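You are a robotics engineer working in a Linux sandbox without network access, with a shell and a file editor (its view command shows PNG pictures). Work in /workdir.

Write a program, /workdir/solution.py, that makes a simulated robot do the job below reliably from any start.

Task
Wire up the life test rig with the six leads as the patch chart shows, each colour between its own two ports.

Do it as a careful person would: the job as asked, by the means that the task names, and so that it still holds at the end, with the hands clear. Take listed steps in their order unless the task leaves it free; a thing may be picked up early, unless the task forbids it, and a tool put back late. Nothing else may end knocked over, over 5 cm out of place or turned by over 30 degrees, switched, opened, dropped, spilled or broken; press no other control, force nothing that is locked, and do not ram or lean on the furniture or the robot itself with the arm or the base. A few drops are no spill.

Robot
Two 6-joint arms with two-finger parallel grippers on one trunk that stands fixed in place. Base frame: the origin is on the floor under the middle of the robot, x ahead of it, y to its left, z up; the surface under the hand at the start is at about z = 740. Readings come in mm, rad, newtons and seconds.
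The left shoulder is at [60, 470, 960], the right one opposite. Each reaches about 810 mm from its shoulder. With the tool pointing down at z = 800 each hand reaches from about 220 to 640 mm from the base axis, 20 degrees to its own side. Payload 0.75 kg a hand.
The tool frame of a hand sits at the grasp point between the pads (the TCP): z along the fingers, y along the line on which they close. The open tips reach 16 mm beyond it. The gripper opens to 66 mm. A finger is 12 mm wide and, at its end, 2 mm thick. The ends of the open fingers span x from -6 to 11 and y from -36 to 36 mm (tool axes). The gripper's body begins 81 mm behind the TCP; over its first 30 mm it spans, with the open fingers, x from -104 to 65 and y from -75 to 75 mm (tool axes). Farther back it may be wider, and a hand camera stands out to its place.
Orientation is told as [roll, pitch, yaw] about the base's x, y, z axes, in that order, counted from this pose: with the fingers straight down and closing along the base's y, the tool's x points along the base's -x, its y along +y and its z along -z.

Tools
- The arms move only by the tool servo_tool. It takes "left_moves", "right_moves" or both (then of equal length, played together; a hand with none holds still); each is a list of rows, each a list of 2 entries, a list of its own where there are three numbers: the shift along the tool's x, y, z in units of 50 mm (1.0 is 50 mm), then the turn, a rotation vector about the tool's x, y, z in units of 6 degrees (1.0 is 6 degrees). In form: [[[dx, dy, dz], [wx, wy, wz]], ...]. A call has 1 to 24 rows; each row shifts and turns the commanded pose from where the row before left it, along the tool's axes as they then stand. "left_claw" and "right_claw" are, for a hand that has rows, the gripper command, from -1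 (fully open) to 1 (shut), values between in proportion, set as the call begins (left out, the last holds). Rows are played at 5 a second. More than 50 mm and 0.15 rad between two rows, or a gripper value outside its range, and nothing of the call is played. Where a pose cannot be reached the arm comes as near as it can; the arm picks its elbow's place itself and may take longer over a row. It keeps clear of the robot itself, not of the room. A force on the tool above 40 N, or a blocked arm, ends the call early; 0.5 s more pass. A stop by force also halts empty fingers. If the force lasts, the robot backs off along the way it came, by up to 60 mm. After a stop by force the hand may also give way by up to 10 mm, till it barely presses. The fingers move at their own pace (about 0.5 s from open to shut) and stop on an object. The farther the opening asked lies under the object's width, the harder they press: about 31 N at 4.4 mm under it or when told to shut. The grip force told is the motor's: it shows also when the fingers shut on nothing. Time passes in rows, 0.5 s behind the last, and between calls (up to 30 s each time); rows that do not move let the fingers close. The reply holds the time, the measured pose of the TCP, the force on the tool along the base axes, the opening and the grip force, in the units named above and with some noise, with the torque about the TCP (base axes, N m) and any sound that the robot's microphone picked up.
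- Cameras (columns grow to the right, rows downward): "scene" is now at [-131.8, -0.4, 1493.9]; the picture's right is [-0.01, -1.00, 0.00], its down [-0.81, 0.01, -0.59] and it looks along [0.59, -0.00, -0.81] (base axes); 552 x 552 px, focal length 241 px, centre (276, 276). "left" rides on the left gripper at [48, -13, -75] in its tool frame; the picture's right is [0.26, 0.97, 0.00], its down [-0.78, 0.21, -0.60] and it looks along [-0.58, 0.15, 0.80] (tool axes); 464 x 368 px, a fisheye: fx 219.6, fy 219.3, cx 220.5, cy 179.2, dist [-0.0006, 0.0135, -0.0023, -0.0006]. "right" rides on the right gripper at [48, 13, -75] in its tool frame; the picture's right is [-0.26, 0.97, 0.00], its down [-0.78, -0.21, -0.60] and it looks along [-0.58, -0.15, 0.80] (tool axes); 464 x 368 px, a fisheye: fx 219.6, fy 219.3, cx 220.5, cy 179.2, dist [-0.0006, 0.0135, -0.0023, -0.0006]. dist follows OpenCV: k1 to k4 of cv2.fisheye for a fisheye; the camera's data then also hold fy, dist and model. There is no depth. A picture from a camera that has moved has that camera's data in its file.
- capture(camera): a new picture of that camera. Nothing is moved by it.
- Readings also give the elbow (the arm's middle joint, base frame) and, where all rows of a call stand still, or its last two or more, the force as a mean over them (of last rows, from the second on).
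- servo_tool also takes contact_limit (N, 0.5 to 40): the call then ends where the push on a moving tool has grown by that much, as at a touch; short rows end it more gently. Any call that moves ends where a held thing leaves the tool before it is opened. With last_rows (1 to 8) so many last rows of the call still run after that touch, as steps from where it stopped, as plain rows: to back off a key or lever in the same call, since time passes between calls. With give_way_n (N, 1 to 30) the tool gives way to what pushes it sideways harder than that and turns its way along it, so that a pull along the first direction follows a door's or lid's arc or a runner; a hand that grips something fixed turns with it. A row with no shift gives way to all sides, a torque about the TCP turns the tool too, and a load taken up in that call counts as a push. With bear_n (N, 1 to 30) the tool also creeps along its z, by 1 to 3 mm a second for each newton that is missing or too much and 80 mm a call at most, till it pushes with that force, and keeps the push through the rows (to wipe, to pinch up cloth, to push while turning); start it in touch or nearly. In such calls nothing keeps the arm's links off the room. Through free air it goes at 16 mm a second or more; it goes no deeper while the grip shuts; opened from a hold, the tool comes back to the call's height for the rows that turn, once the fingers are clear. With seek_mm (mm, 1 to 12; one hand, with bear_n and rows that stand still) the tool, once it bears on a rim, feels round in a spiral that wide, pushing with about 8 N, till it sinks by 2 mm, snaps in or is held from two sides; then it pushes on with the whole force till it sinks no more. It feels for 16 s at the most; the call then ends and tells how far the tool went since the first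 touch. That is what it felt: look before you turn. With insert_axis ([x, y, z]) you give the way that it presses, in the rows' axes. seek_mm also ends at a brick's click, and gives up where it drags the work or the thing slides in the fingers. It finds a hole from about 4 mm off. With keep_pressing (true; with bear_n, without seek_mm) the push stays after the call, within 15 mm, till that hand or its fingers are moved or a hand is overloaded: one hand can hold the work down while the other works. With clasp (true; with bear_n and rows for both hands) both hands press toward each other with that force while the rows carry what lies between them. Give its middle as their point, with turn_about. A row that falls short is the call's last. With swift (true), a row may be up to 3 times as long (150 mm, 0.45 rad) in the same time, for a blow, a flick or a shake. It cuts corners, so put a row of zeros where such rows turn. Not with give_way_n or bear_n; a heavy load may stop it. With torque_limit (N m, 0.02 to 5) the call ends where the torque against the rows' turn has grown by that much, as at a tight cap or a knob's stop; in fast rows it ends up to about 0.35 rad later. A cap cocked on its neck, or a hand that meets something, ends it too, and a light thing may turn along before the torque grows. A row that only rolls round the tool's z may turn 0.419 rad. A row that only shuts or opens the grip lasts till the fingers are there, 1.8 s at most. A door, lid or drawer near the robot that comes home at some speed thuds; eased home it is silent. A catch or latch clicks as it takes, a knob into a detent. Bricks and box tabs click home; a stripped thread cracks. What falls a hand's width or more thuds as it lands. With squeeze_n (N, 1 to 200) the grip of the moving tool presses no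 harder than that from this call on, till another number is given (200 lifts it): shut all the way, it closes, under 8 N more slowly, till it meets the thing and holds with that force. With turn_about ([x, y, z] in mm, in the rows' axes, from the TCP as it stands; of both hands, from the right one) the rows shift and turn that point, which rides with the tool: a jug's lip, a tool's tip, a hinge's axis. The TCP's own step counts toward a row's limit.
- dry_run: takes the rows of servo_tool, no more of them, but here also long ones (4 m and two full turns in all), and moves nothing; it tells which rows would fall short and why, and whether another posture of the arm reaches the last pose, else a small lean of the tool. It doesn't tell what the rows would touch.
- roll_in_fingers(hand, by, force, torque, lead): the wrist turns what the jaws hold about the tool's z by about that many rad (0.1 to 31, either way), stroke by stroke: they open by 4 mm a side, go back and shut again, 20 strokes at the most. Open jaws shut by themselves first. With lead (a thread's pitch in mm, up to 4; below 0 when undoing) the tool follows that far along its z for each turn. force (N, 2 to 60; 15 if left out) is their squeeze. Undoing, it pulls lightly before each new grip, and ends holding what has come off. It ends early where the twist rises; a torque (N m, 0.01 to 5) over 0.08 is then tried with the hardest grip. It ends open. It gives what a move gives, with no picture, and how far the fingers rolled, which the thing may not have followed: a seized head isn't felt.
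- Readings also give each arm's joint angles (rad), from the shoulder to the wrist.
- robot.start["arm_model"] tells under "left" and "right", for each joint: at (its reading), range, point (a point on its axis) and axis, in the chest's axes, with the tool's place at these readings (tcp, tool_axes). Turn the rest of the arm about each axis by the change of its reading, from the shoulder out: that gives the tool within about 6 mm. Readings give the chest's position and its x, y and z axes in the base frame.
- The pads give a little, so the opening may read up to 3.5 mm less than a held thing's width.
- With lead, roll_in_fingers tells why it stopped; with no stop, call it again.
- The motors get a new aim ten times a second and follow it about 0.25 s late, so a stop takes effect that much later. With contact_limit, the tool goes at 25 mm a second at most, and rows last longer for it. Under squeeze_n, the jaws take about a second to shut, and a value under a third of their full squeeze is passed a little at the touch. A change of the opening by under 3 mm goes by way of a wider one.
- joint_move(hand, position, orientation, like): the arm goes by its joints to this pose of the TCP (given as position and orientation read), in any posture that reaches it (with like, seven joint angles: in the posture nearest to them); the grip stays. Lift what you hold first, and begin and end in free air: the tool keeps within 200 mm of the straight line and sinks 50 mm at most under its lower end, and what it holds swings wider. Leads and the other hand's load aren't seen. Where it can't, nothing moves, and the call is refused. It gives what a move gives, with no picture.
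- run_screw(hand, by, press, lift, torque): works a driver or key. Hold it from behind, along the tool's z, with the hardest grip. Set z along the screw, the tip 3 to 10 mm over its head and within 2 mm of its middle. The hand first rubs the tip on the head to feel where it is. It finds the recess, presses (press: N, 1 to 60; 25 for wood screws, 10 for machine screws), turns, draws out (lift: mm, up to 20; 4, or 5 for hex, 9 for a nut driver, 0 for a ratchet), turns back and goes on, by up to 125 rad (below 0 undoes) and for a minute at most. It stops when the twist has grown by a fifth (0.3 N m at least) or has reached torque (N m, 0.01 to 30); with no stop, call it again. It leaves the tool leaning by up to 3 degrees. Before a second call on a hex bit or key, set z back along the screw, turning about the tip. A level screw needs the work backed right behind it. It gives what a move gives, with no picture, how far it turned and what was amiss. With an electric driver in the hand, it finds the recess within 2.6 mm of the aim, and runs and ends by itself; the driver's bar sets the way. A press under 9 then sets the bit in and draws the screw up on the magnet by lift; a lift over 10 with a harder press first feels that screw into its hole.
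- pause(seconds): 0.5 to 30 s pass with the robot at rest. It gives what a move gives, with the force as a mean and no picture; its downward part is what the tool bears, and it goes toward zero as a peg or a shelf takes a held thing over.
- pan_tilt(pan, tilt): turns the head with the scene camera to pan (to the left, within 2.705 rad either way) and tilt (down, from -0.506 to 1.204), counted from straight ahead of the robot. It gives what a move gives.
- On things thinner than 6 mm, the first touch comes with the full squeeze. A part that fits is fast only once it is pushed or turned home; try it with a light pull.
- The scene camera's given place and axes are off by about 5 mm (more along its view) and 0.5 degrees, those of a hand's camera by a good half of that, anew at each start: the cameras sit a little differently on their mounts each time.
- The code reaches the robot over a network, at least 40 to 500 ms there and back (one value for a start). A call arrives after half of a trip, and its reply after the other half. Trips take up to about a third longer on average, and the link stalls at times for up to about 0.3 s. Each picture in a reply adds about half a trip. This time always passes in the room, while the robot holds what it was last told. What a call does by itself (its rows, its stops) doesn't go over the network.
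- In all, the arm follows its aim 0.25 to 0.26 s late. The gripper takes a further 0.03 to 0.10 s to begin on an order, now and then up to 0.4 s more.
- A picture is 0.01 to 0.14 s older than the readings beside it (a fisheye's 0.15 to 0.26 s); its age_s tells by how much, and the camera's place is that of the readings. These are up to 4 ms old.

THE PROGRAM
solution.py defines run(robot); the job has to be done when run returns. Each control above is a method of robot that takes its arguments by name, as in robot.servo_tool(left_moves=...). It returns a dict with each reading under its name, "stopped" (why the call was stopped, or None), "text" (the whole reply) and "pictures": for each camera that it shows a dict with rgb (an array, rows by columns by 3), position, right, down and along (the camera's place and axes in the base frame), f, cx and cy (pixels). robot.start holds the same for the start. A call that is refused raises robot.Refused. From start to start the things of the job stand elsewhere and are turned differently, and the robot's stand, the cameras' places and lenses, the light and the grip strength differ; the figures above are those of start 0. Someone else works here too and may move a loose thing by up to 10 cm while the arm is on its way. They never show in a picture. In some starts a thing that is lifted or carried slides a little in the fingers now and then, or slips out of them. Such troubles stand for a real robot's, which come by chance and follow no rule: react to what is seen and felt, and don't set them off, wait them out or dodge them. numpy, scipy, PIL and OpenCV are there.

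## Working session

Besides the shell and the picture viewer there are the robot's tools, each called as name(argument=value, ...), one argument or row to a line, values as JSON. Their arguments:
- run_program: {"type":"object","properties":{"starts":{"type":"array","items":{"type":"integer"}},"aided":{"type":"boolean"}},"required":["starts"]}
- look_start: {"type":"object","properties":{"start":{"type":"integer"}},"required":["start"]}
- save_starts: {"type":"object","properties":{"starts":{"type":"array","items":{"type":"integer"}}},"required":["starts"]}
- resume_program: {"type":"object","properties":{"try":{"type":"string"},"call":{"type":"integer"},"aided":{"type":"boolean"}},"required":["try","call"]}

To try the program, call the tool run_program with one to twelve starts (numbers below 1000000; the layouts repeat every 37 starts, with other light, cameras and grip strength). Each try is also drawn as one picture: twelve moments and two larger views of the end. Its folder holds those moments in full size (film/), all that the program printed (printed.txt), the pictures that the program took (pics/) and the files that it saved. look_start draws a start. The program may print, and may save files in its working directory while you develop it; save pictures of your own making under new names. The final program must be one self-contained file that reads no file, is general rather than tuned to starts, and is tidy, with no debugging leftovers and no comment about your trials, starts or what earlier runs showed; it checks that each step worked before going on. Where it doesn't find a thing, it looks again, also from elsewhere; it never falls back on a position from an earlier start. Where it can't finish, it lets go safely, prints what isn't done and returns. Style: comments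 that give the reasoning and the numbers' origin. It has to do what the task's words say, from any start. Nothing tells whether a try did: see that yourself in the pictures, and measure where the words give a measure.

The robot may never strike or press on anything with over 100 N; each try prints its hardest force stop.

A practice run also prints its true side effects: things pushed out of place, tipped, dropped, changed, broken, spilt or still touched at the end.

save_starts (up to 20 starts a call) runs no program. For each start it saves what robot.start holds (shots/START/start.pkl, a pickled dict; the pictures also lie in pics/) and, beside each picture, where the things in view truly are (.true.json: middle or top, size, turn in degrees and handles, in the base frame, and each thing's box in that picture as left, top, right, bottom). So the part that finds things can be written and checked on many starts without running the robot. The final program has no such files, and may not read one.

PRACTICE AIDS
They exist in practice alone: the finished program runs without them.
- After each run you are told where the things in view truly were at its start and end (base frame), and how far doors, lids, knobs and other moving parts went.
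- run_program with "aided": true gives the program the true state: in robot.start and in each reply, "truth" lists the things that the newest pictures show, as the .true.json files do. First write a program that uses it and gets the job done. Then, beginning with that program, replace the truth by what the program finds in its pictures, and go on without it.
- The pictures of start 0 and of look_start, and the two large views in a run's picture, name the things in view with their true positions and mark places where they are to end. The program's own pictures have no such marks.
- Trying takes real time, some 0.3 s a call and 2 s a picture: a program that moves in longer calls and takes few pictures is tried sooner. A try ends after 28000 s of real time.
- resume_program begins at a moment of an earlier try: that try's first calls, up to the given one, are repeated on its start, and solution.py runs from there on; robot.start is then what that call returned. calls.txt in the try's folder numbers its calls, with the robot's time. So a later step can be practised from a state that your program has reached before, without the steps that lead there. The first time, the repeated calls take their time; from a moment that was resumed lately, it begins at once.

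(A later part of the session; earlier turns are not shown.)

```bash
cd /workdir && cat src/g_hand.py src/h_held.py src/i_cell.py
```

```text
# ---------------------------------------------------------------------------
# The hand, and what stands in its way.
# ---------------------------------------------------------------------------
FINGERTIP = 16.0  # beyond the TCP
# A lying plug is taken with the hand leaning back over its cable. At 37 degrees the bracket on
# the hand's back clears the bench then, and the camera clears the panels once the plug is upright.
TILT = rad(37)
JAWS = 27  # opening for a plug: 7 mm to spare a side, and the next plug lies 25 mm off
HOVER = 40  # from this height the hand takes its last look at a plug and comes straight down


@functools.lru_cache(None)
def hand_shape(sign, opening):
    """The hand's convex parts in its own axes, and points spread over them.

    Fingers, camera, rail, motor and bracket, as measured in pictures of one hand by the other.
    """
    finger = np.r_[corners((-6, 7), (0, 2), (FINGERTIP,)), corners((-21, 21), (2, 24), (-32,)),
                   corners((-30, 30), (2, 29), (-62,)), corners((-22, 22), (4, 29), (-85,))] + [0, opening / 2, 0]
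    parts = [finger, finger * [1, -1, 1], corners((42, 66), (13 * sign - 10, 13 * sign + 10), (-93, -73)),
             corners((-32, 30), (-77, 77), (-112, -79)), corners((-36, 30), (-36, 36), (-235, -112)),
             corners((-110, -32), (-26, 26), (-148, -96))]
    cloud = np.array([a + (b - a) * t for part in parts for a, b in itertools.combinations(part, 2) for t in np.linspace(0, 1, 7)])
    solids = [Solid(part) for part in parts]
    # Only points on the parts' edges matter, and one for each 8 mm of them.
    cloud = cloud[np.any([(np.abs(solid.heights(cloud)) < 0.01).sum(1) * (solid.gap(cloud) < 0.01) > 1 for solid in solids], axis=0)]
    return solids, np.concatenate([*parts, cloud[np.unique(np.round(cloud / 8), axis=0, return_index=True)[1]]])


class Fingers:
    """What a hand's own fingers hide from its camera."""

    def __init__(self, arm):
        self.tcp, self.axes = arm.pose()
        self.parts = hand_shape(arm.sign, round(arm.reading("opening")))[0][:2]

    def hides(self, eye, points, margin):
        eye, points = (eye - self.tcp) @ self.axes, (points - self.tcp) @ self.axes
        return np.any([part.hides(eye, points, margin) for part in self.parts], axis=0)


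class Socket:
    """A port, the colour that the chart gives it, and whether its plug is in."""

    def __init__(self, box, name):
        self.box, self.name, self.colour, self.filled = box, name, None, False

    def __str__(self):
        return f"{self.colour} lead in {self.box.name} {self.name}"

    @property
    def place(self):
        return self.box.port(self.name)

    def outline(self):
        """Points on a plug that stands here."""
        return self.place + np.r_[corners((-6.5, 0, 6.5), (-6.5, 0, 6.5), (15, BODY)), corners((-3, 3), (-3, 3), (BODY + 10,))]


class Bench:
    """The boxes, their sockets, the chart and the robot's own stand."""

    def __init__(self, boxes):
        self.boxes, self.chart, self.solids = boxes, None, []
        self.sockets = [Socket(box, name) for box in boxes for name in box.ports]

    def rebuild(self):
        self.solids = [Solid(box.to_base(corners(*[(-d / 2, d / 2) for d in box.size[:2]], (-box.size[2], 0)))) for box in self.boxes]
        # The chart is placed by the head camera alone, so it is taken 15 mm nearer and wider.
        sheet = on_sheet(self.chart - [15, 0, 0], corners((-SHEET[0] / 2 - 15, SHEET[0] / 2 + 15), (0, SHEET[1] + 15), (0,))[:, :2])
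        self.solids.append(Solid(np.r_[sheet, sheet * [1, 1, 0] + TABLE * UP]))
        # The robot's stand is 95 mm higher than the bench and ends 175 mm ahead of its middle.
        self.solids.append(Solid(corners((-300, 180), (-800, 800), (600, 838))))

    def clearance(self, arm, tcp, axes, opening):
        """How far a hand in one or many poses stays from boxes, chart, stand and the plugs that are in."""
        parts, cloud = hand_shape(arm.sign, opening)
        cloud = tcp[..., None, :] + cloud @ np.swapaxes(axes, -1, -2)
        points = [box.to_base(corners(*[(-d / 2, d / 2) for d in box.size[:2]], (0,))) for box in self.boxes]
        points = (np.concatenate(points + [s.outline() for s in self.sockets if s.filled]) - tcp[..., None, :]) @ axes
        return np.min([solid.gap(cloud).min(-1) for solid in self.solids] + [part.gap(points).min(-1) for part in parts], axis=0)


class Grip:
    """A plug in the fingers: its pin's tip and direction in the tool's axes."""

    def __init__(self, tip, along):
        self.tip, self.along = np.array(tip, float), unit(np.array(along, float))


class Grasp:
    """A way to take a lying plug: the fingertips stand on the bench on either side of its middle. The camera
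    is on the pin's side (turn 0) or the cable's (turn pi), and the hand leans away from the camera by `tilt`."""

    def __init__(self, arm, turn=0.0, tilt=TILT):
        self.arm, self.turn, self.tilt, self.axes = arm, turn, tilt, tool_axes(np.pi + turn, tilt)
        self.for_plugging = turn == 0 and tilt == TILT

    def pose(self, place, angle, lift=0.0):
        axes = np.stack([heading(angle), heading(angle + np.pi / 2), heading(angle) * 0 + UP], -1) @ self.axes
        # A leaning finger stands on its corner, 6 mm off its middle.
        return place - FINGERTIP * axes[..., 2] + (6 * abs(np.sin(self.tilt)) - THICK / 2 + lift) * UP, axes

    def joints(self, plug, lift):
        q, reached = self.arm.joints_for(*self.pose(plug.place, plug.angle, lift), spare=0)
        if not reached:
            raise Trouble("the plug lies out of reach")
        return q

    def possible(self, bench, places, angles, spare=SPARE, room=6):
        """For which of these lying plugs the arm reaches this grasp, with room for the hand on its way down."""
        poses = [self.pose(np.array(places), np.array(angles), lift) for lift in (0, HOVER)]
        (low, low_ok), (high, high_ok) = (self.arm.joints_for(*pose, spare) for pose in poses)
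        fits = low_ok & high_ok & (norm(high - low, axis=1) < 1)
        for tcp, axes in poses:
            for part in np.array_split(np.flatnonzero(fits), fits.sum() // 200 + 1):
                fits[part] = bench.clearance(self.arm, tcp[part], axes[part], JAWS) > room
        return fits

    def grip(self, plug, tcp, axes):
        """The grip that the hand gets on a plug if it closes in this pose."""
        # That the fingertips stand on the bench fixes the height better than the readings do. Plugs
        # seen seated in their ports show that they then sit 2.9 mm farther up the pads than drawn.
        height = self.pose(plug.place, plug.angle)[0][2] - 2.9
        return Grip((plug.tip - np.r_[tcp[:2], height]) @ axes * [1, 0, 1], heading(plug.angle) @ axes * [1, 0, 1])


def upright_posture(bench, arm, socket):
    """The best joint angles for pushing a plug into a socket; None if there are none."""
    grasp, plug = Grasp(arm), Plug(None, np.zeros(3), 0.0, 1.0)
    grip, best = grasp.grip(plug, *grasp.pose(plug.place, plug.angle)), (None, -np.inf)
    for yaw in np.arange(-1.2, 1.21, 0.08):
        axes = tool_axes(yaw, TILT - np.pi / 2)
        q, reached = arm.joints_for(socket.place - axes @ grip.tip, axes)
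        if reached:
            room = bench.clearance(arm, *arm.pose(arm.bring(q, grip.tip, socket.place - PIN * UP)), 20)
            # A bent elbow and a bent wrist are steadier; a straight wrist spins the forearm at the least change of pose.
            merit = min(room, 7) / 2 + 4 * min(q[2], 1.1) + 4 * min(q[4], 0.6) - 0.3 * abs(q[3]) - 0.5 * abs(yaw - socket.box.pose[2])
            # The cables rise straight out of the plugs that are in, and should not be pressed.
            for stub in ((s.place + np.outer((60, 80, 100), UP) - arm.pose(q)[0]) @ axes for s in bench.sockets if s.filled):
                merit -= max(25 - min(part.gap(stub).min() for part in hand_shape(arm.sign, 20)[0]), 0) / 25
            if room > 2 and max(abs(q[3]), abs(q[5])) < 2.6 and merit > best[1]:
                best = (q, merit)
    return best[0]
def held_edges(near):
    """Stretches of a held plug's outline, as seen from the side `near` of the fingers' middle plane.

    Points count along the plug from its tip, across it, and toward the camera; the body's edges are
    rounded by about 1 mm. Gives the points and a weight for each stretch.
    """
    edges = [((-14.5, a, 6), (-14.5, b, 6), 1.0) for a, b in ((-5, -2), (2, 5))]
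    edges += [((-43.7, a, 6), (-43.7, b, 6), 0.6) for a, b in ((-5.3, -4), (4, 5.3))]
    edges += [((-0.2, -0.7, 0), (-0.2, 0.7, 0), 0.7)]
    for side in (-1, 1):
        rim = (6.1 * side, -5 * side * near)
        edges += [((a, *rim), (b, *rim), 0.7) for a, b in ((-16, -22), (-24, -32), (-35, -42))]
        edges += [((-3, 1.8 * side, 0), (-10, 1.8 * side, 0), 1.0), ((-46, 3.3 * side, 0), (-53, 2.6 * side, 0), 0.5)]
    return np.array([np.linspace(a, b, 7) for a, b, _ in edges]), np.array([edge[2] for edge in edges])


def measure_grip(view, tcp, axes, grip, slack):
    """Where the plug sits in the fingers, from its outline; `slack` is how far it may lie off, along and
    across itself. Its distance from the camera stays as it is. Gives the grip and the outline's contrast."""
    frame = np.array([grip.along, [0, 1, 0], unit(np.cross([0, 1, 0], grip.along))])
    points, weights = held_edges(np.sign(((view.position - tcp) @ axes - grip.tip)[1]))
    points = tcp + (grip.tip + points @ frame) @ axes.T
    lines = unit(view.pixels(points[:, -1]) - view.pixels(points[:, 0]))
    light = cv2.GaussianBlur(view.rgb.astype(np.float32), (0, 0), 0.7)
    step = 0.25
    shifts = level_grid((0, 0), step * np.round(np.add(slack, step) / step), 0, step)
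    where = points.reshape(-1, 3) + shifts.reshape(-1, 1, 3) @ frame @ axes.T
    # Slopes are averaged with their signs, so that print behind the plug cancels out.
    right, down = (view.sample(cv2.Sobel(light, cv2.CV_32F, 1 - k, k) / 8, where).reshape(-1, *points.shape).mean(2) for k in (0, 1))
    score = (np.sqrt(norm(right * lines[:, 1:] - down * lines[:, :1], axis=2) + 1) @ weights / weights.sum()).reshape(shifts.shape[:2])
    likely = (score * (1 - 0.06 * np.sum((shifts[..., :2] / slack) ** 2, -1)))[1:-1, 1:-1]
    y, x = np.add(np.unravel_index(likely.argmax(), likely.shape), 1)
    shift = shifts[0, 0] - step * np.r_[peak_of(score, y, x)[::-1], 0]
    return Grip(grip.tip + shift @ frame, grip.along), float(score[y, x])
# ---------------------------------------------------------------------------
# Moving about, and getting to know the bench.
# ---------------------------------------------------------------------------
CRUISE = TABLE + 195  # the fingers pass over the arches of the leads that are in


class Cell:
    """The robot at its bench. One arm works at a time while the other is parked."""

    def __init__(self, link, boxes):
        self.link, self.bench = link, Bench(boxes)
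        self.arms = [Arm(link, "left"), Arm(link, "right")]
        self.parked = set()
        self.head_shift = np.zeros(6)  # what the head camera's given pose is off by
        self.front = None  # x of the bench's front edge
        self.held = None  # the grasp in which a plug is held
        self.jolted = False  # whether something has happened that may have shifted a box

    def park_pose(self, arm):
        # Above and beside the leads: out of the other arm's way and out of the head camera's view.
        return arm.joints_for(np.array([290.0, -500.0 * arm.sign, 1020.0]), tool_axes(0))[0]

    def park(self, arm):
        if arm not in self.parked:
            self.travel(arm, self.park_pose(arm))
            self.parked.add(arm)

    def raised(self, arm, q):
        tcp, axes = arm.pose(q)
        if tcp[2] > CRUISE - 10:
            return q
        above = np.r_[tcp[:2], CRUISE]
        straight, reached = arm.joints_for(above, axes, spare=0)
        return straight if reached and norm(straight - q) < 0.9 else arm.bring(q, np.zeros(3), above)

    def routes(self, arm, goal, via):
        """Ways to a goal, the best first: straight if it is near, else up, across and down; by nearer
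        and higher places if the chart or the stand is in the way."""
        (a, a_axes), (b, b_axes) = arm.pose(), arm.pose(goal)
        up, down = self.raised(arm, arm.q), self.raised(arm, goal)
        detours = [[np.r_[min(a[0], b[0]) - back, (a[1] + b[1]) / 2, max(CRUISE + 30, (a[2] + b[2]) / 2)]] for back in (0, 90)]
        if not via and norm((a - b)[:2]) < 90 and norm(goal - arm.q) < 1.2 and min(a[2], b[2]) < TABLE + 80:
            yield [goal]
        for places in [via] * bool(via) + [[]] + detours:
            between = [arm.passing(q, place) for q, place in zip(np.linspace(up, down, len(places) + 2)[1:], places)]
            route = [arm.q, up, *[q for q in between if q is not None], down, goal]
            yield [q for before, q in zip(route, route[1:]) if q is not before] or [goal]

    def room(self, arm, route, opening):
        """The least clearance of the hand on a route from where it stands."""
        way = [arm.q] + [q for a, b in zip([arm.q, *route], route) for q in arm.way(a, b, 45)]
        return self.bench.clearance(arm, *map(np.array, zip(*map(arm.pose, way))), opening).min()

    def travel(self, arm, goal, opening=None, via=()):
        for other in self.arms:
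            if other is not arm:
                self.park(other)
        self.parked.discard(arm)
        width = int(max(arm.reading("opening"), opening or 0) / 4 + 1) * 4
        if arm.adrift:
            note("adrift")
            arm.move(self.raised(arm, arm.q))
            arm.jump(arm.q)
        for dodge in ([-70, 0, 5], [-30, -70 * arm.sign, 5], [-30, 70 * arm.sign, 5], None):
            start, best = arm.q, (-np.inf, None)
            enough = min(25, *[self.bench.clearance(arm, *arm.pose(q), width) - 3 for q in (start, goal)])
            for route in self.routes(arm, goal, list(via)):
                best = max(best, (self.room(arm, route, width), route), key=lambda option: option[0])
                if best[0] >= enough:
                    break
            if best[0] < min(enough, 0):
                raise Trouble("no free way for the hand")
            stopped = arm.move(*best[1], step=32 if self.held else 44, opening=opening)
            if self.held and arm.reading("opening") < 8:
                raise Trouble("the plug slipped out of the fingers")
            if not stopped:
                # Friction and sag keep a joint within 0.05 rad of its aim.
                arm.adrift |= np.abs(arm.aim - arm.q - LEAD.mean(0)).max() > 0.06
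                return
            note("travel stopped", stopped)
            # Most likely a cable has caught. Pulling on would drag a box, so go back, and slip out on the level.
            self.jolted = True
            passed = np.argmin([norm(arm.pose(q)[0] - arm.pose()[0]) for q in best[1]])
            arm.move(*best[1][:passed][::-1], start)
            if self.held or dodge is None:
                break
            tcp, axes = arm.pose()
            aside = arm.passing(arm.q, tcp + rot_z(bearing(tcp - arm.shoulder)) @ dodge)
            if aside is not None and self.room(arm, [aside], width) > min(enough, 2):
                arm.move(aside, step=15)
        raise Trouble(stopped)

    def vantage(self, arm, target, distance, pitches, turns):
        """Joint angles from which the hand camera sees a place past its own fingers; None if there are none."""
        camera, sight = np.array([48, 13 * arm.sign, -75]), unit(np.array([-0.2, 0, 1]))
        for pitch, turn in itertools.product(pitches, turns):
            axes = tool_axes(bearing(target - arm.shoulder) - arm.sign * rad(turn), rad(pitch))
            tcp = target - axes @ (camera + distance * sight)
            q, reached = arm.joints_for(tcp, axes)
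            if reached and self.bench.clearance(arm, tcp, axes, 68) > 25:
                return q
        return None

    def head_view(self):
        for arm in self.arms:
            self.park(arm)
        return View(self.link.capture("scene")).moved(self.head_shift)

    def overview(self):
        """A picture of the bench by the head camera. The boxes are measured anew if one has moved."""
        view = self.head_view()
        for box in self.bench.boxes:
            score, pose = spot_box(view, box, box.pose, (25, 25, 0.09))
            # A panel under its leads still correlates by 0.5, and is placed to 3 mm and 0.04 rad.
            if score < 0.4 or norm(pose[:2] - box.pose[:2]) > 7 or abs(pose[2] - box.pose[2]) > 0.07:
                note("MOVED", box.name, score, pose - box.pose)
                self.jolted = True
        if self.jolted:
            for box in self.bench.boxes:
                box.pose = spot_box(view, box, box.pose, (150, 150, 0.51))[1]
            self.bench.rebuild()
            self.survey()
            view = self.head_view()
        return view

    def survey(self):
        """Place the boxes and both arms to a millimetre, from eight close looks."""
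        bench, self.jolted = self.bench, False
        survey, (front, *rear) = Survey(bench.boxes, self.arms), sorted(bench.boxes, key=lambda box: box.pose[0])
        # The hand keeps above the arches of the leads.
        distance = 240 if any(socket.filled for socket in bench.sockets) else 200
        for arm in self.arms:
            near, far = sorted(rear, key=lambda box: arm.sign * box.pose[1])
            middles = [box.to_base(np.zeros(3)) for box in (front, near, far)]
            for target, pitches, turns in ((middles[0], (10, 0, -10, -20, -30), (45, 30)), (middles[1], (-10, -20, -30), (-10, 0)),
                                           ((middles[1] + middles[2]) / 2, (-45, -55), (25, 35, 15)), (middles[0], (-45, -55), (-25, -35, 0, 25))):
                q = self.vantage(arm, target, distance, pitches, turns)
                if q is not None:
                    self.travel(arm, q, opening=66)
                    tag("survey")
                    located = locate(arm.look(), bench.boxes, 8, 0.08)
                    note("survey", located and len(located[1]))
                    if located:
                        survey.add(arm, *located[:2])
                        survey.fit(5)
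        if len({sight[0] for sight in survey.sights}) < len(self.arms):
            raise Trouble("the hands do not see the boxes")
        survey.fit()
        shift = np.mean([box.pose for box in bench.boxes] - survey.first, axis=0)[:2]
        self.head_shift[:2] += shift
        bench.chart[:2] += shift
        bench.rebuild()
        note("boxes", [box.pose for box in bench.boxes], "shift", self.head_shift[:2], [arm.error for arm in self.arms])

    def prepare(self):
        bench = self.bench
        for arm in self.arms:
            arm.jump(self.park_pose(arm))
            self.parked.add(arm)
        self.link.call("pan_tilt", pan=0.0, tilt=0.94)
        self.link.call("pause", seconds=0.5)
        view = self.head_view()
        for box in bench.boxes:
            score, box.pose = spot_box(view, box)
            note(box.name, score, box.pose)
        front, *rear = sorted(bench.boxes, key=lambda box: box.pose[0])
        score, bench.chart = spot_chart(view, np.mean([box.pose for box in rear], axis=0))
        self.front = front_edge(view, front.pose[0] - 75)
        note("chart", score, bench.chart, "front", self.front)
        bench.rebuild()
        colours, ports = chart_evidence(view, bench.chart, bench.boxes)
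        rows = [list(BARS)[k] for k in best_match(colours)[0]]
        for end, k in enumerate(best_match(ports)[0]):
            bench.sockets[k].colour = rows[end // 2]
        self.survey()
```

```bash
cd /workdir && cat src/j_insert.py
```

```text
# ---------------------------------------------------------------------------
# Plugging in. A port takes the pin from about 1.5 mm off, and a joint that is
# asked for a small step sticks and then slips by more than that. So turn and
# elbow are set above the panel, and the shoulder alone brings the pin down.
# ---------------------------------------------------------------------------
SHOULDER = np.eye(6)[1]
ABOVE = 12.0  # height of the pin for looking and lining up; the arm's height scatters by 3 mm
# How far the shoulder's aim lies above that of a descent, for it to stand and to rise.
STANDING, RISING = 0.018, 0.04


class PinGuess:
    """How far the pin may truly be from where it seems, ahead of the camera and to its left. A picture
    tells the direction to the pin but not its distance; each miss of the port narrows that down."""

    def __init__(self, ray):
        self.axes, self.slope = rot_z(bearing(ray)), -ray[2] / norm(ray[:2])
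        self.offsets = level_grid((0, 0), (8, 3), 0, 0.25)
        self.odds = np.exp(-0.5 * np.sum(((self.offsets[..., :2] + [0.5, 0]) / [2.2, 0.8]) ** 2, -1))
        self.touches = 0

    def best(self):
        # The port's mouth and the scatter of a descent together spread a try over about 1 mm.
        return self.axes @ self.offsets.reshape(-1, 3)[ndimage.gaussian_filter(self.odds, 4, mode="constant").argmax()]

    def missed(self, seeming):
        """Take in that the pin stood on the panel when it seemed to be this far from the port."""
        apart = norm((seeming @ self.axes + self.offsets)[..., :2], axis=-1)
        # A pin that is farther along the line of sight is also lower. On the rim it sinks by up to 0.8 mm.
        height = seeming[2] - self.slope * self.offsets[..., 0] + 0.8 * np.exp(-(apart / 2.6) ** 2)
        # All touches share the error of the plug's outline, so later ones tell less.
        self.touches += 1
        self.odds *= (1 - 0.9 * np.exp(-(apart / 1.4) ** 4)) * (0.02 + np.exp(-0.5 * (height / 0.8) ** 2)) ** (1 / self.touches ** 2)


class Insertion:
    """The way of a held plug into a socket. `goal` is the socket's place as this arm's readings count."""

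    def __init__(self, cell, arm, socket, grip):
        self.cell, self.arm, self.socket, self.grip, self.goal = cell, arm, socket, grip, socket.place
        self.posture = upright_posture(cell.bench, arm, socket)
        self.lead = LEAD[1].copy()  # aim less reading: after a stroke, and for the shoulder after a descent
        self.view = None  # the latest picture
        self.snaps = cell.link.snaps

    def tip(self, q=None):
        return self.arm.point(self.grip.tip, q)

    def depth(self):
        return (self.goal - self.tip())[2]

    def snapped(self):
        return self.cell.link.snaps > self.snaps

    def swung(self, q, height):
        """These joint angles with the shoulder turned so that the pin is this high above the panel."""
        tip = self.tip(q)
        return q + SHOULDER * (tip[2] - self.goal[2] - height) / norm((tip - self.arm.shoulder)[:2])

    def play(self, way, **options):
        stopped = self.arm.play(way, **options)
        if self.arm.reading("opening") < 8:
            raise Trouble("the plug slipped out of the fingers")
        return stopped

    def approach(self, via=()):
        upright = self.arm.bring(self.posture, self.grip.tip, self.goal, self.grip.along, -UP, (1, 1, 1, 0.3, 1, 1))
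        self.cell.travel(self.arm, self.swung(upright, ABOVE + 3), via=via)
        self.lead[1] = np.clip(self.arm.lead[1, 1], -0.016, 0.0)
        self.snaps = self.cell.link.snaps
        self.sight((7, 2))

    def seen_goal(self):
        """Take a picture, and give the socket's place by the print on its box; None if too little of that shows."""
        tag(self.socket.colour, self.grip)
        self.view, box = self.arm.look(), self.socket.box
        for boxes, shift, turn in ((self.cell.bench.boxes, 2, 0.015), ([box], 3, 0.03), (self.cell.bench.boxes, 4, 0.04)):
            located = locate(self.view, boxes, shift, turn, box)
            if located and sum(match[0] is box for match in located[1]) >= 2:
                note("  marks", len(located[1]), shift)
                return self.view.position + self.view.axes @ located[0].axes.T @ (self.socket.place - located[0].position)
        return None

    def sight(self, slack):
        """Look at plug and panel in one picture, so that the arm's own errors drop out."""
        goal = self.seen_goal()
        if goal is None or norm(goal - self.socket.place) > 9:
            note("  unseen", goal)
            self.cell.jolted = True
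            raise Trouble("the panel is not where it was")
        self.goal = goal
        self.grip, contrast = measure_grip(self.view, *self.arm.pose(), self.grip, slack)
        note("sight goal", self.goal - self.socket.place, "tip", self.grip.tip, contrast, "off", self.off(self.tip()))

    def off(self, p):  # DEV
        return (p - self.goal) @ rot_z(bearing(self.arm.pose()[1][:, 2]))  # DEV

    def line_up(self, target, tolerance=0.7):
        """Set turn and elbow so that the shoulder will swing the pin on to a place on the panel.

        A stroke that is run again ends within about 0.7 mm of the same place, so it is repeated
        with its end corrected by a part of what it missed.
        """
        arm, back = self.arm, np.array([-0.014, 0, -0.026, 0, 0, 0])
        for k in range(7):
            miss = self.tip(self.swung(arm.q, 0)) - target
            note("  miss", self.off(miss + self.goal)[:2], -self.depth())
            if norm(miss[:2]) < tolerance + 0.15 * k and self.depth() < -3:
                return
            want = self.swung(arm.bring(arm.q, self.grip.tip, target), ABOVE - 2)
            if k:
                self.lead[[0, 2]] = np.clip(self.lead + 0.65 * (want - arm.q), LEAD[1] - 0.02, LEAD[1] + 0.02)[[0, 2]]
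            aim = np.r_[(want + self.lead)[:3] - STANDING * SHOULDER[:3], arm.aim[3:]]
            first = aim + SHOULDER * np.interp(want[1] - arm.q[1], (-0.006, -0.003, 0.008, 0.012), (STANDING - RISING, 0, 0, STANDING))
            if self.play([first + back] * 2 + [aim + back * t for t in (0.55, 0.3, 0.1, 0)]):
                self.cell.jolted = True
                raise Trouble("the hand met something")
        if norm((self.tip(self.swung(arm.q, 0)) - target)[:2]) > 4:
            raise Trouble("something holds the hand off the port")

    def lower(self, force):
        """Bring the pin down by the shoulder alone, till it presses with about this force. Gives how far
        the aims lie from the joints but for that force."""
        arm = self.arm
        aim = arm.aim.copy()
        aim[1] = arm.pushing(self.swung(arm.q, 0), self.grip.tip, -force * UP)[1] + self.lead[1]
        rest = arm.aim - arm.q
        self.play([arm.aim + (aim - arm.aim) * t for t in (0.45, 0.65, 0.8, 0.9, 1)])
        rest[1] = self.lead[1]
        note("  entry", self.off(self.tip()))
        return rest

    def push(self, rest, drift):
        """Push, harder step by step, till the plug snaps in (at about 9 N) or sinks no more.

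        A plug pivots in the fingers, and jams in the port once it leans. So the hand is held over the port:
        where it entered, but for the share `drift` of its offset, which is put down to the plug's lean.
        """
        arm, force, trim = self.arm, 6.0, 0.0
        forward = unit(arm.pose()[1][:, 2] * [1, 1, 0])
        entry = (self.tip() - self.goal) @ forward
        for _ in range(8):
            before, tip, snapped = self.depth(), self.tip(), self.snapped()
            miss = entry * np.interp(before, (3, 7), (1, 1 - drift)) - (tip - self.goal) @ forward
            trim = np.clip(trim + 0.6 * miss, -2.5, 2.5) if before > 2 else 0.0
            place = tip - 3 * UP * (before > 1.5) + (miss + trim) * forward
            aim = arm.pushing(arm.bring(arm.q, self.grip.tip, place, self.grip.along, -UP, np.ones(6)), self.grip.tip, -force * UP)
            stopped = self.play(list(np.linspace(arm.aim, aim + rest - [0, 0, 0.004, 0, 0, 0], 3)[1:]))
            note("  push", force, self.off(self.tip()), stopped or "")
            if snapped or stopped or not -2 < self.depth() < PIN + 4:
                return
            if self.snapped():
                force = max(force + 2, 11)
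            elif self.depth() < before + 0.8 and force >= (9 if self.depth() < 3 else 15):
                return
            else:
                force = min(force + 3, 15)

    def ease(self):
        """Stop pressing, and hold the plug so lightly for a moment that the port sets it straight."""
        self.play([self.arm.rest()] * 2)
        try:
            self.play([self.arm.aim] * 4, opening=0, squeeze_n=1.5)
        finally:
            self.arm.play([self.arm.aim] * 2, opening=0, squeeze_n=200)
        note("  eased", self.off(self.tip()))

    def pull(self):
        """Draw the pin straight out. Gives False if the plug holds against a light pull."""
        arm = self.arm
        self.play([arm.rest()] * 2)
        # An aim 26 mm above the soft arm pulls with 10 to 15 N.
        for _ in range(3):
            if self.depth() > -4:
                above = np.r_[self.tip()[:2], self.goal[2] + ABOVE]
                arm.move(arm.bring(arm.q, self.grip.tip, above, self.grip.along, -UP, np.ones(6)), step=6)
                note("  pull", self.off(self.tip()))
        return self.depth() < 8

    def sweep(self):
        """Wipe cables off the port with the pin: to either side, then away from the arm. Each stroke
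        passes 5 mm beside the hole, and ends where the plug's body clears what it has pushed."""
        arm, outward = self.arm, unit((self.goal - self.arm.shoulder) * [1, 1, 0])
        for turn in (np.pi / 2, -np.pi / 2, 0):
            way, beside = rot_z(turn) @ outward, -5 * (outward if turn else np.cross(UP, outward))
            self.line_up(self.goal + beside - 6 * way, 1.5)
            self.lower(2)
            if self.depth() < 2:
                stroke = [arm.bring(arm.q, self.grip.tip, self.tip() + length * way) for length in range(4, 27, 4)]
                self.play([arm.aim + q - arm.q for q in stroke if self.cell.bench.clearance(arm, *arm.pose(q), 12) > 0] or [arm.aim])
                note("  swept", self.off(self.tip()))
            arm.move(self.swung(arm.q, ABOVE))

    def standing(self, goal):
        """How far the plug's body stands above the panel, given that its pin is in the port."""
        measure = measure_grip(self.view, *self.arm.pose(), self.grip, (3, 1))[0]
        ray = self.arm.point(measure.tip) - self.view.position
        return PIN + self.view.position[2] + ray[2] * norm((goal - self.view.position)[:2]) / norm(ray[:2]) - goal[2]

    def run(self):
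        arm, swept = self.arm, False
        guess = PinGuess(self.tip() - self.view.position)
        for attempt in range(6):
            self.line_up(self.goal - guess.best())
            rest = self.lower(3)
            self.push(rest, 0.4)
            for _ in range(2):
                if not self.snapped() and 6 < self.depth() < PIN + 4:
                    self.ease()
                    self.push(rest, 0.0)
            depth = self.depth()
            if self.snapped():
                self.play([arm.rest()])
            goal = self.seen_goal()
            goal = self.goal if goal is None else goal
            note("PECK", attempt, self.snapped(), depth, "seen", (self.tip() - goal) @ guess.axes, guess.best() @ guess.axes, "standing", self.standing(goal))
            if self.snapped():
                return self.release()
            if -2.5 < depth < 3.5:
                guess.missed(self.tip() - goal)
                continue
            if not self.pull():
                note("FAST")
                return self.release()
            if swept or depth > PIN + 4:
                break
            # Neither on the panel nor home: a cable lies under the pin or under the body.
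            self.sweep()
            self.sight((5, 1))
            swept, guess = True, PinGuess(self.tip() - self.view.position)
        arm.move(self.swung(arm.q, ABOVE))
        raise Trouble("the plug does not go in")

    def release(self):
        arm = self.arm
        self.socket.filled = True
        self.play([arm.rest()])
        arm.play([arm.aim], opening=22)
        self.cell.held = None
        # The fingers leave along themselves, so that they slide out from under the cable.
        tcp, axes = arm.pose()
        arm.move(arm.bring(arm.q, np.zeros(3), tcp - 40 * axes[:, 2] + 15 * UP), step=15)
```

```bash
cd /workdir && cat src/k_job.py
```

```text
# ---------------------------------------------------------------------------
# The job. A lead is lifted whole by one plug, so that it comes free of the
# others, and let down where its second plug will be easy to take. Its rear
# port is served first and each box by the arm on its side: then no hand has to
# reach under or over a cable that is already in.
# ---------------------------------------------------------------------------
CABLE = 400.0
HANG = 455.0  # height of the hand at which the second plug swings 6 cm above the bench
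TAUT = 385.0  # from the hand to the second plug, when it begins to follow
TETHER = 270.0  # how far from a seated plug its twin is carried or laid, so that the cable stays slack
WIDTH = 420.0  # other people's things begin 48 cm to either side of the rig's middle


class Job:
    def __init__(self, cell):
        self.cell, self.bench, self.arms = cell, cell.bench, cell.arms
        self.ground = None  # the bench as the head camera last saw it
        self.shunned = []  # places at which a plug could not be taken, or was laid in vain

    def sockets(self, colour, filled):
        return [s for s in self.bench.sockets if s.colour == colour and s.filled == filled]

    def room(self, places):
        return np.min([box.distance(places) for box in self.bench.boxes], axis=0)

    def shunning(self, places):
        return sum(norm(places - place, axis=-1) < 25 for place in self.shunned)

    def floor(self):
        """A grid of the places on the bench where leads may be put."""
        near, far = self.cell.front + 40, self.bench.chart[0] - 40
        middle = np.mean([box.pose[1] for box in self.bench.boxes])
        return level_grid(((near + far) / 2, middle), ((far - near) / 2, WIDTH), TABLE + THICK / 2, 20.0)

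    # ---- which port, by which arm ----

    def course(self, colour):
        """The lead's empty sockets in the order in which they are served, each with its arm: the one on
        the side of the lead's rear box (of the narrower, if it has two), wherever that reaches."""
        front, *rear = sorted(self.bench.boxes, key=lambda box: box.pose[0])
        home = min((s.box for s in self.bench.sockets if s.colour == colour), key=lambda box: (box is front, box.size[1]))
        arms = self.arms if home.pose[1] == max(box.pose[1] for box in rear) else self.arms[::-1]
        course = []
        for socket in sorted(self.sockets(colour, False), key=lambda s: (s.box is front, norm(s.place - arms[0].shoulder))):
            able = [arm for arm in arms if upright_posture(self.bench, arm, socket) is not None]
            if not able:
                raise Trouble("no arm reaches the port")
            course.append((socket, able[0]))
        return course

    def order(self):
        """The leads from the middle of the rear row outward, so that each hand works away from its finished cables."""
        rear = sorted(self.bench.boxes, key=lambda box: box.pose[0])[1:]
        middle = np.mean([box.pose[1] for box in rear])
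        ends = {}
        for socket in self.bench.sockets:
            ends.setdefault(socket.colour, []).extend([socket.place[1] - middle] * (socket.box in rear))
        return sorted(ends, key=lambda colour: (len(ends[colour]) < 2, sum(ends[colour]) > 0, abs(sum(ends[colour]))))

    # ---- finding a plug ----

    def inspect(self, colour, place, arms):
        """The plugs of a colour round a place, as a hand sees them from close by, and that ground."""
        for pitch, arm in itertools.product((10, -5, -20, -35), arms):
            q = self.cell.vantage(arm, place, 215, (pitch,), (0, 30, -30))
            if q is not None:
                self.cell.travel(arm, q, opening=66)
                tag("inspect")
                ground = Ground(arm.look(), place, (85, 85), self.bench.solids + [Fingers(arm)])
                plugs = ground.plugs(colour)
                note("inspect", arm.side, place, [(p.place[:2], p.angle, p.score) for p in plugs])
                return [plug for plug in plugs if plug.score > 0.6 and self.room(plug.place) > 3], ground
        return [], None

    def search(self, colour, hint):
        """Give the plugs of a colour, one close look after another."""
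        if hint and not self.cell.jolted:
            yield self.inspect(colour, *hint)
        self.ground = Ground(self.cell.overview(), (450, 30), (260, 600), self.bench.solids)
        candidates, tried = [plug for plug in self.ground.plugs(colour) if self.room(plug.place) > 0], []
        note("scene", colour, [(p.place[:2], p.angle, p.score) for p in candidates[:5]])
        for candidate in sorted(candidates, key=lambda plug: 0.05 * self.shunning(plug.place) - plug.score):
            near = all(norm(candidate.place - s.place) < CABLE for s in self.sockets(colour, True))
            if near and len(tried) < 4 and all(norm(candidate.place - place) > 50 for place in tried):
                tried.append(candidate.place)
                yield self.inspect(colour, candidate.place, sorted(self.arms, key=lambda arm: norm(arm.shoulder - candidate.place)))

    # ---- planning ----

    def givers(self, plug):
        """The grasps in which a plug can be lifted at all, the most upright first."""
        grasps = [Grasp(arm, turn, rad(tilt)) for tilt in (10, -10, 25, -25, 37, -37) for turn in (0, np.pi) for arm in self.arms]
        return ([grasp for grasp in grasps if grasp.possible(self.bench, [plug.place], [plug.angle])[0]]
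                or [grasp for grasp in grasps if grasp.possible(self.bench, [plug.place], [plug.angle], SPARE / 3, 0)[0]])

    def poses(self):
        """All ways for a plug to lie on the bench: a grid of places and angles."""
        grid, angles = self.floor(), np.arange(-np.pi, np.pi, np.pi / 12)
        return np.repeat(grid[:, :, None], len(angles), 2), np.broadcast_to(angles, (*grid.shape[:2], len(angles)))

    def chances(self, grasps, places, turns, wanted):
        """How likely one of these grasps will take a plug that is meant to lie so, for the `wanted` ones. When
        a plug is let go, the cable shifts it by some 10 mm and turns it by up to half a radian."""
        fits, wanted = np.zeros(turns.shape, bool), ndimage.maximum_filter(wanted, (3, 3, 7), mode=("nearest", "nearest", "wrap"))
        for grasp in grasps:
            untried = wanted & ~fits
            fits[untried] = grasp.possible(self.bench, places[untried], turns[untried])
        return ndimage.gaussian_filter(fits * 1.0, (0.6, 0.6, 1.5), mode=("nearest", "nearest", "wrap"))

    def staging(self, plug, givers, taker):
        """Where to lay a plug so that the taker can bring it to a port, or at least can lift it if it could not
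        so far. Gives the grasp for carrying it there and the plug as it is to lie, or None."""
        places, turns = self.poses()
        tips = places + (BODY / 2 + PIN) * heading(turns)
        room = np.minimum(self.room(places), self.room(tips))
        free = (room > 18) & (tips[..., 0] > self.cell.front + 25)
        free &= np.any([norm(places - arm.shoulder, axis=-1) < 750 for arm in {grasp.arm for grasp in givers}], axis=0)
        cost = (2 * np.maximum(55 - room, 0) + 0.1 * norm(places - plug.place, axis=-1)
                + 900 * self.ground.clutter(places, 20, plug.colour) + 300 * self.shunning(places))
        # The cable turns a plug till the pin points away from where it comes from.
        anchors = self.sockets(plug.colour, True)
        for anchor in anchors:
            free &= norm(places - anchor.place, axis=-1) < TETHER + 25
            cost += 120 * wrap(turns - bearing(places - anchor.place)) ** 2
        for length in () if anchors else (60, 130, 200):
            behind = places - length * heading(turns)
            cost += 50 * (self.room(behind) < 5) + 50 * (behind[..., 0] < self.cell.front + 10)
        chances = self.chances([Grasp(taker)], places, turns, free)
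        if all(grasp.arm is not taker for grasp in givers):
            chances = np.maximum(chances, 0.65 * self.chances([Grasp(taker, turn, 0.0) for turn in (0, np.pi)], places, turns, free))
        free &= chances > 0.05
        places, turns, cost = places[free], turns[free], (cost + 700 * (1 - chances))[free]
        least, best = np.inf, None
        for k, grasp in enumerate(givers):
            q, reached = grasp.arm.joints_for(*grasp.pose(places, turns))
            if anchors:
                # Spinning the wrist twists the cable.
                total = cost + 6 * (q[:, 5] - (grasp.arm.q if self.cell.held else grasp.joints(plug, 0))[5]) ** 2
            else:
                # The other plug is let down first, behind this one.
                total = cost + np.maximum(norm(places - 200 * heading(turns) - grasp.arm.shoulder, axis=1) - 680, 0)
            total = np.where(reached, total + 3 * k, np.inf)
            worth = np.argsort(total)[:min(600, np.sum(total < least))]
            fits = worth[grasp.possible(self.bench, places[worth], turns[worth], room=8)]
            if len(fits):
                least, best = total[fits[0]], (grasp, Plug(plug.colour, places[fits[0]], turns[fits[0]], 1.0))
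        note("staging", least)
        return best

    def landing(self, colour, arm, start, cost):
        """The best place to let down the second plug of a lead that hangs over `start`, given a cost for each place."""
        places = self.floor()
        reach = norm((places - arm.shoulder)[..., :2], axis=-1)
        # It swings and lands up to 4 cm off, and on its way it must not catch on a box.
        passing = np.min([self.room(start + (places - start) * t) for t in np.linspace(0.2, 1, 9)], axis=0)
        cost = (cost + 0.15 * np.maximum(85 - self.room(places), 0) ** 2 + 4 * np.maximum(self.cell.front + 85 - places[..., 0], 0)
                + 900 * self.ground.clutter(places, 30, colour) + 2 * np.maximum(-passing, 0) + 5 * np.maximum(reach - 640, 0))
        note("landing", cost.min())
        return places.reshape(-1, 3)[cost.argmin()]

    def landing_for_port(self, colour, arm, start, socket, taker):
        """Where the second plug is best left while the first goes into a socket, for the taker to fetch it."""
        places, turns = self.poses()
        out = (places[:, :, 0] - socket.place) * [1, 1, 0]
        outward = np.abs(wrap(turns - bearing(out)[..., None])) <= np.pi / 24
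        cost = 700 * (1 - (self.chances([Grasp(taker)], places, turns, outward) * outward).max(-1))
        cost += 9 * np.maximum(norm(out, axis=-1) - 310, 0) + 1.5 * np.maximum(250 - norm(out, axis=-1), 0)
        # The cable is to run neither under the hand nor over another box.
        back = bearing(-arm.pose(upright_posture(self.bench, arm, socket))[1][:, 2])
        cost += 200 * np.maximum(0.9 - np.abs(wrap(bearing(out) - back)), 0)
        for t in (0.4, 0.6, 0.8):
            cost += 25 * sum(box.distance(socket.place + t * out) < 0 for box in self.bench.boxes if box is not socket.box)
        return self.landing(colour, arm, start, cost)

    def landing_behind(self, arm, start, laid):
        """Where the second plug is best left when the first is to lie like this: with the cable straight behind."""
        out = self.floor() - laid.place
        cost = 150 * wrap(bearing(-out) - laid.angle) ** 2 + 0.8 * np.abs(norm(out, axis=-1) - 330)
        return self.landing(laid.colour, arm, start, cost + 100 * np.maximum(1 - self.room(laid.place + out / 2) / 20, 0))

    def plan(self, plugs, ground, taker):
        """Choose a plug and a grasp. Gives them with the plug as it is to be laid first, or with None to go straight on."""
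        options = []
        for plug in plugs:
            beside = plug.place + corners((-12, -4, 4), (-13, -9, 0, 9, 13), (0,)) @ rot_z(plug.angle).T
            cost = 3 * (1 - plug.score) + 5 * ground.clutter(beside, 2, plug.colour).mean() + 0.8 * self.shunning(plug.place)
            direct = Grasp(taker).possible(self.bench, [plug.place], [plug.angle], SPARE / 2, 4)[0]
            options += [(cost, plug, True)] * bool(direct) + [(cost + 1.5, plug, False)]
        for _, plug, direct in sorted(options, key=lambda option: option[0]):
            staged = (Grasp(taker), None) if direct else self.staging(plug, self.givers(plug), taker)
            if staged:
                return plug, *staged
        return None

    # ---- taking, carrying and laying ----

    def touch_down(self, grasp, plug):
        """Lower the fingertips on to the bench, so that their height is certain, and stop pressing.
        Gives how far above the bench they stand."""
        arm = grasp.arm
        stopped = arm.move(grasp.joints(plug, 20), step=15) or arm.move(grasp.joints(plug, 8), step=15)
        if not stopped and (arm.pose()[0] - grasp.pose(plug.place, plug.angle)[0])[2] < 14:
            # The farther the arm reaches, the softer it is and the deeper it has to aim.
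            arm.move(grasp.joints(plug, -2 - norm((plug.place - arm.shoulder)[:2]) / 120), step=5)
        arm.play([arm.rest()])
        miss = arm.pose()[0] - grasp.pose(plug.place, plug.angle)[0]
        note("touch", miss @ rot_z(plug.angle))
        return miss[2]

    def pick(self, grasp, plug):
        """Take a plug. Gives the grip, or None if it will do for carrying only."""
        arm, doubted = grasp.arm, self.shunning(plug.place)
        self.shunned.append(plug.place)
        for _ in range(3):
            self.cell.travel(arm, grasp.joints(plug, HOVER), opening=JAWS)
            tag("hover")
            seen = Ground(arm.look(), plug.place, (22, 22), self.bench.solids + [Fingers(arm)]).plugs(plug.colour)
            note("hover", [(((p.place - plug.place) @ rot_z(plug.angle))[:2], wrap(p.angle - plug.angle), p.score) for p in seen])
            # Glare can hide a plug from so close; if it was found here twice, the fingers will tell.
            if not seen and not doubted:
                raise Trouble("the plug is gone")
            before, plug = plug, min(seen or [plug], key=lambda other: norm(other.place - plug.place))
            if not grasp.possible(self.bench, [plug.place], [plug.angle], 0, -3)[0]:
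                raise Trouble("the plug lies otherwise than it seemed")
            if norm(plug.place - before.place) < 12 and abs(wrap(plug.angle - before.angle)) < 0.25:
                break
        height = self.touch_down(grasp, plug)
        # The bench's height is known to 3 mm; a cable is 4 mm thick, and another plug 13.
        if height > 9:
            arm.move(grasp.joints(plug, HOVER), step=15)
            raise Trouble("something lies under the fingers")
        arm.play([arm.aim], opening=0)
        # The pads give by 1 mm on a plug. A cable beside it adds 4 mm, and is left lying if the fingers
        # close higher up; a plug on its edge measures 17 mm.
        firm = 10 < arm.reading("opening") < 14 and height < 5
        if arm.reading("opening") >= 14:
            arm.play([arm.aim], opening=JAWS)
            arm.move(grasp.joints(plug, 14), step=15)
            arm.move(grasp.joints(plug, height + 5), step=5)
            arm.play([arm.aim], opening=0)
        if not 10 < arm.reading("opening") < 18.5:
            width = arm.reading("opening")
            arm.play([arm.aim], opening=JAWS)
            arm.move(grasp.joints(plug, HOVER), step=15)
            raise Trouble(f"the fingers closed to {width} mm, not on a plug")
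        self.shunned.pop()
        self.cell.held = grasp
        if not (firm and grasp.for_plugging):
            return None
        grip = grasp.grip(plug, *arm.pose())
        tag("grip", grip)
        first = grip  # DEV
        grip, contrast = measure_grip(arm.look(), *arm.pose(), grip, (6, 3.5))
        note("grip", first.tip, grip.tip, grip.along, contrast)
        return grip

    def hang(self, place):
        """Hold the lead up so that its second plug hangs over a place."""
        grasp = self.cell.held
        arm, out = grasp.arm, (place - grasp.arm.shoulder) * [1, 1, 0]
        # The stiff cable bows out from the plug's tail: away from the arm, or toward it if the camera is on that side.
        reach = np.clip(norm(out) - (75 if grasp.turn == 0 else -25), 240, 590)
        for pitch in (-0.5, -0.7, -0.9, -1.1):
            q, reached = arm.joints_for(np.r_[(arm.shoulder + reach * unit(out))[:2], TABLE + HANG], tool_axes(bearing(out), pitch), SPARE / 2)
            if reached:
                return self.cell.travel(arm, q)
        raise Trouble("the lead cannot be lifted here")

    def paying_out(self, start, landing, end):
        """Lift the whole lead where it lies and carry it over a landing place. Gives the way on to above
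        `end`, along which the second plug touches down and is drawn straight."""
        way = unit((end - landing) * [1, 1, 0])
        self.hang(start)
        self.hang(landing - 25 * way)
        tcp, last = self.cell.held.arm.pose()[0], norm((end - landing)[:2])
        bow = (tcp - landing + 25 * way) * [1, 1, 0]
        return [landing + length * way + bow * (1 - length / last) + UP * max(np.sqrt(max(TAUT ** 2 - length ** 2, 0)) - 25, CRUISE - TABLE)
                for length in np.linspace(25, last, 4)]

    def overhead(self, anchor, end, beyond=0.0):
        """Places on an arch over the lead's seated plug. Carried along it, the cable is lifted clear and
        cannot catch on the other plugs. By going `beyond` the end, its slack falls away from the arm."""
        arm = self.cell.held.arm
        aside = np.cross(UP, unit((end - anchor.place) * [1, 1, 0]))
        places = np.linspace(arm.pose()[0], end + beyond * aside * np.sign(aside @ (end - arm.shoulder)), 6)[1:] * [1, 1, 0]
        if self.room(places).min() > 20:
            return []
        heights = np.sqrt(np.maximum(TETHER ** 2 - norm((places - anchor.place)[:, :2], axis=1) ** 2, 0))
        return list(places + UP * np.maximum(anchor.place[2] + BODY + heights, CRUISE)[:, None])

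    def lay(self, laid):
        grasp = self.cell.held
        arm, anchors, start = grasp.arm, self.sockets(laid.colour, True), grasp.arm.pose()[0]
        self.shunned.append(laid.place)
        via = self.overhead(anchors[0], laid.place) if anchors else self.paying_out(start, self.landing_behind(arm, start, laid), laid.place)
        # Coming in along the pin draws the cable straight, so that it does not turn the plug afterwards.
        behind = Plug(laid.colour, laid.place - 45 * heading(laid.angle), laid.angle, 1.0)
        first = behind if grasp.possible(self.bench, [behind.place], [behind.angle], room=12)[0] else laid
        self.cell.travel(arm, grasp.joints(first, HOVER), via=via[:-1])
        self.touch_down(grasp, laid)
        arm.play([arm.aim], opening=JAWS)
        self.cell.held = None
        self.shunned.pop()
        arm.move(grasp.joints(laid, HOVER), step=15)

    def lay_ready(self, colour, taker):
        """Lay the held plug where the taker can grip it afresh. Gives where to look for it."""
        grasp = self.cell.held
        plan = self.staging(Plug(colour, grasp.arm.pose()[0], 0.0, 1.0), [grasp], taker)
        if not plan:
            raise Trouble("no room to lay the plug")
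        note("lay", plan[1].place[:2], plan[1].angle)
        self.lay(plan[1])
        return plan[1].place, [taker, grasp.arm]

    def let_go(self, colour):
        """Free the hand after trouble. Gives where to look for the plug, if it was laid down in good order."""
        for _ in range(2):
            if self.cell.held and self.cell.held.arm.reading("opening") > 8:
                try:
                    return self.lay_ready(colour, self.cell.held.arm)
                except Trouble as trouble:
                    note("TROUBLE laying", trouble)
        if self.cell.held:
            arm, self.cell.held = self.cell.held.arm, None
            arm.play([arm.rest()], opening=JAWS)
        return None

    # ---- the whole ----

    def advance(self, colour, hint):
        """Plug in one plug of a lead, or lay it ready. Gives where to look next, if that is known."""
        for plugs, ground in self.search(colour, hint):
            (socket, taker), *later = self.course(colour)
            plan = self.plan(plugs, ground, taker)
            if plan:
                break
        else:
            raise Trouble("no plug to be had")
        plug, grasp, laid = plan
        note("plan", str(socket), grasp.arm.side, plug.place[:2], plug.angle, grasp.tilt, laid and (laid.place[:2], laid.angle, taker.side))
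        grip = self.pick(grasp, plug)
        if laid:
            self.lay(laid)
            return laid.place, [taker, grasp.arm]
        if not grip:
            return self.lay_ready(colour, taker)
        if later:
            landing = self.landing_for_port(colour, taker, plug.place, socket, later[0][1])
            note("land at", landing)
            via, hint = self.paying_out(plug.place, landing, socket.place), (landing, [later[0][1], taker])
        else:
            via, hint = self.overhead(self.sockets(colour, True)[0], socket.place, 55), None
        insertion = Insertion(self.cell, taker, socket, grip)
        note("insert", insertion.posture)
        insertion.approach(via)
        insertion.run()
        return hint

    def wire(self, colour):
        hint, troubles = None, 0
        self.shunned = []
        for _ in range(12):
            if not self.sockets(colour, False) or troubles > 4:
                return
            note("==", colour)
            try:
                hint = self.advance(colour, hint)
            except Trouble as trouble:
                note("TROUBLE", trouble)
                troubles += 1
                hint = self.let_go(colour)

    def work(self):
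        for _ in range(2):
            for colour in self.order():
                self.wire(colour)
        self.cell.overview()
```

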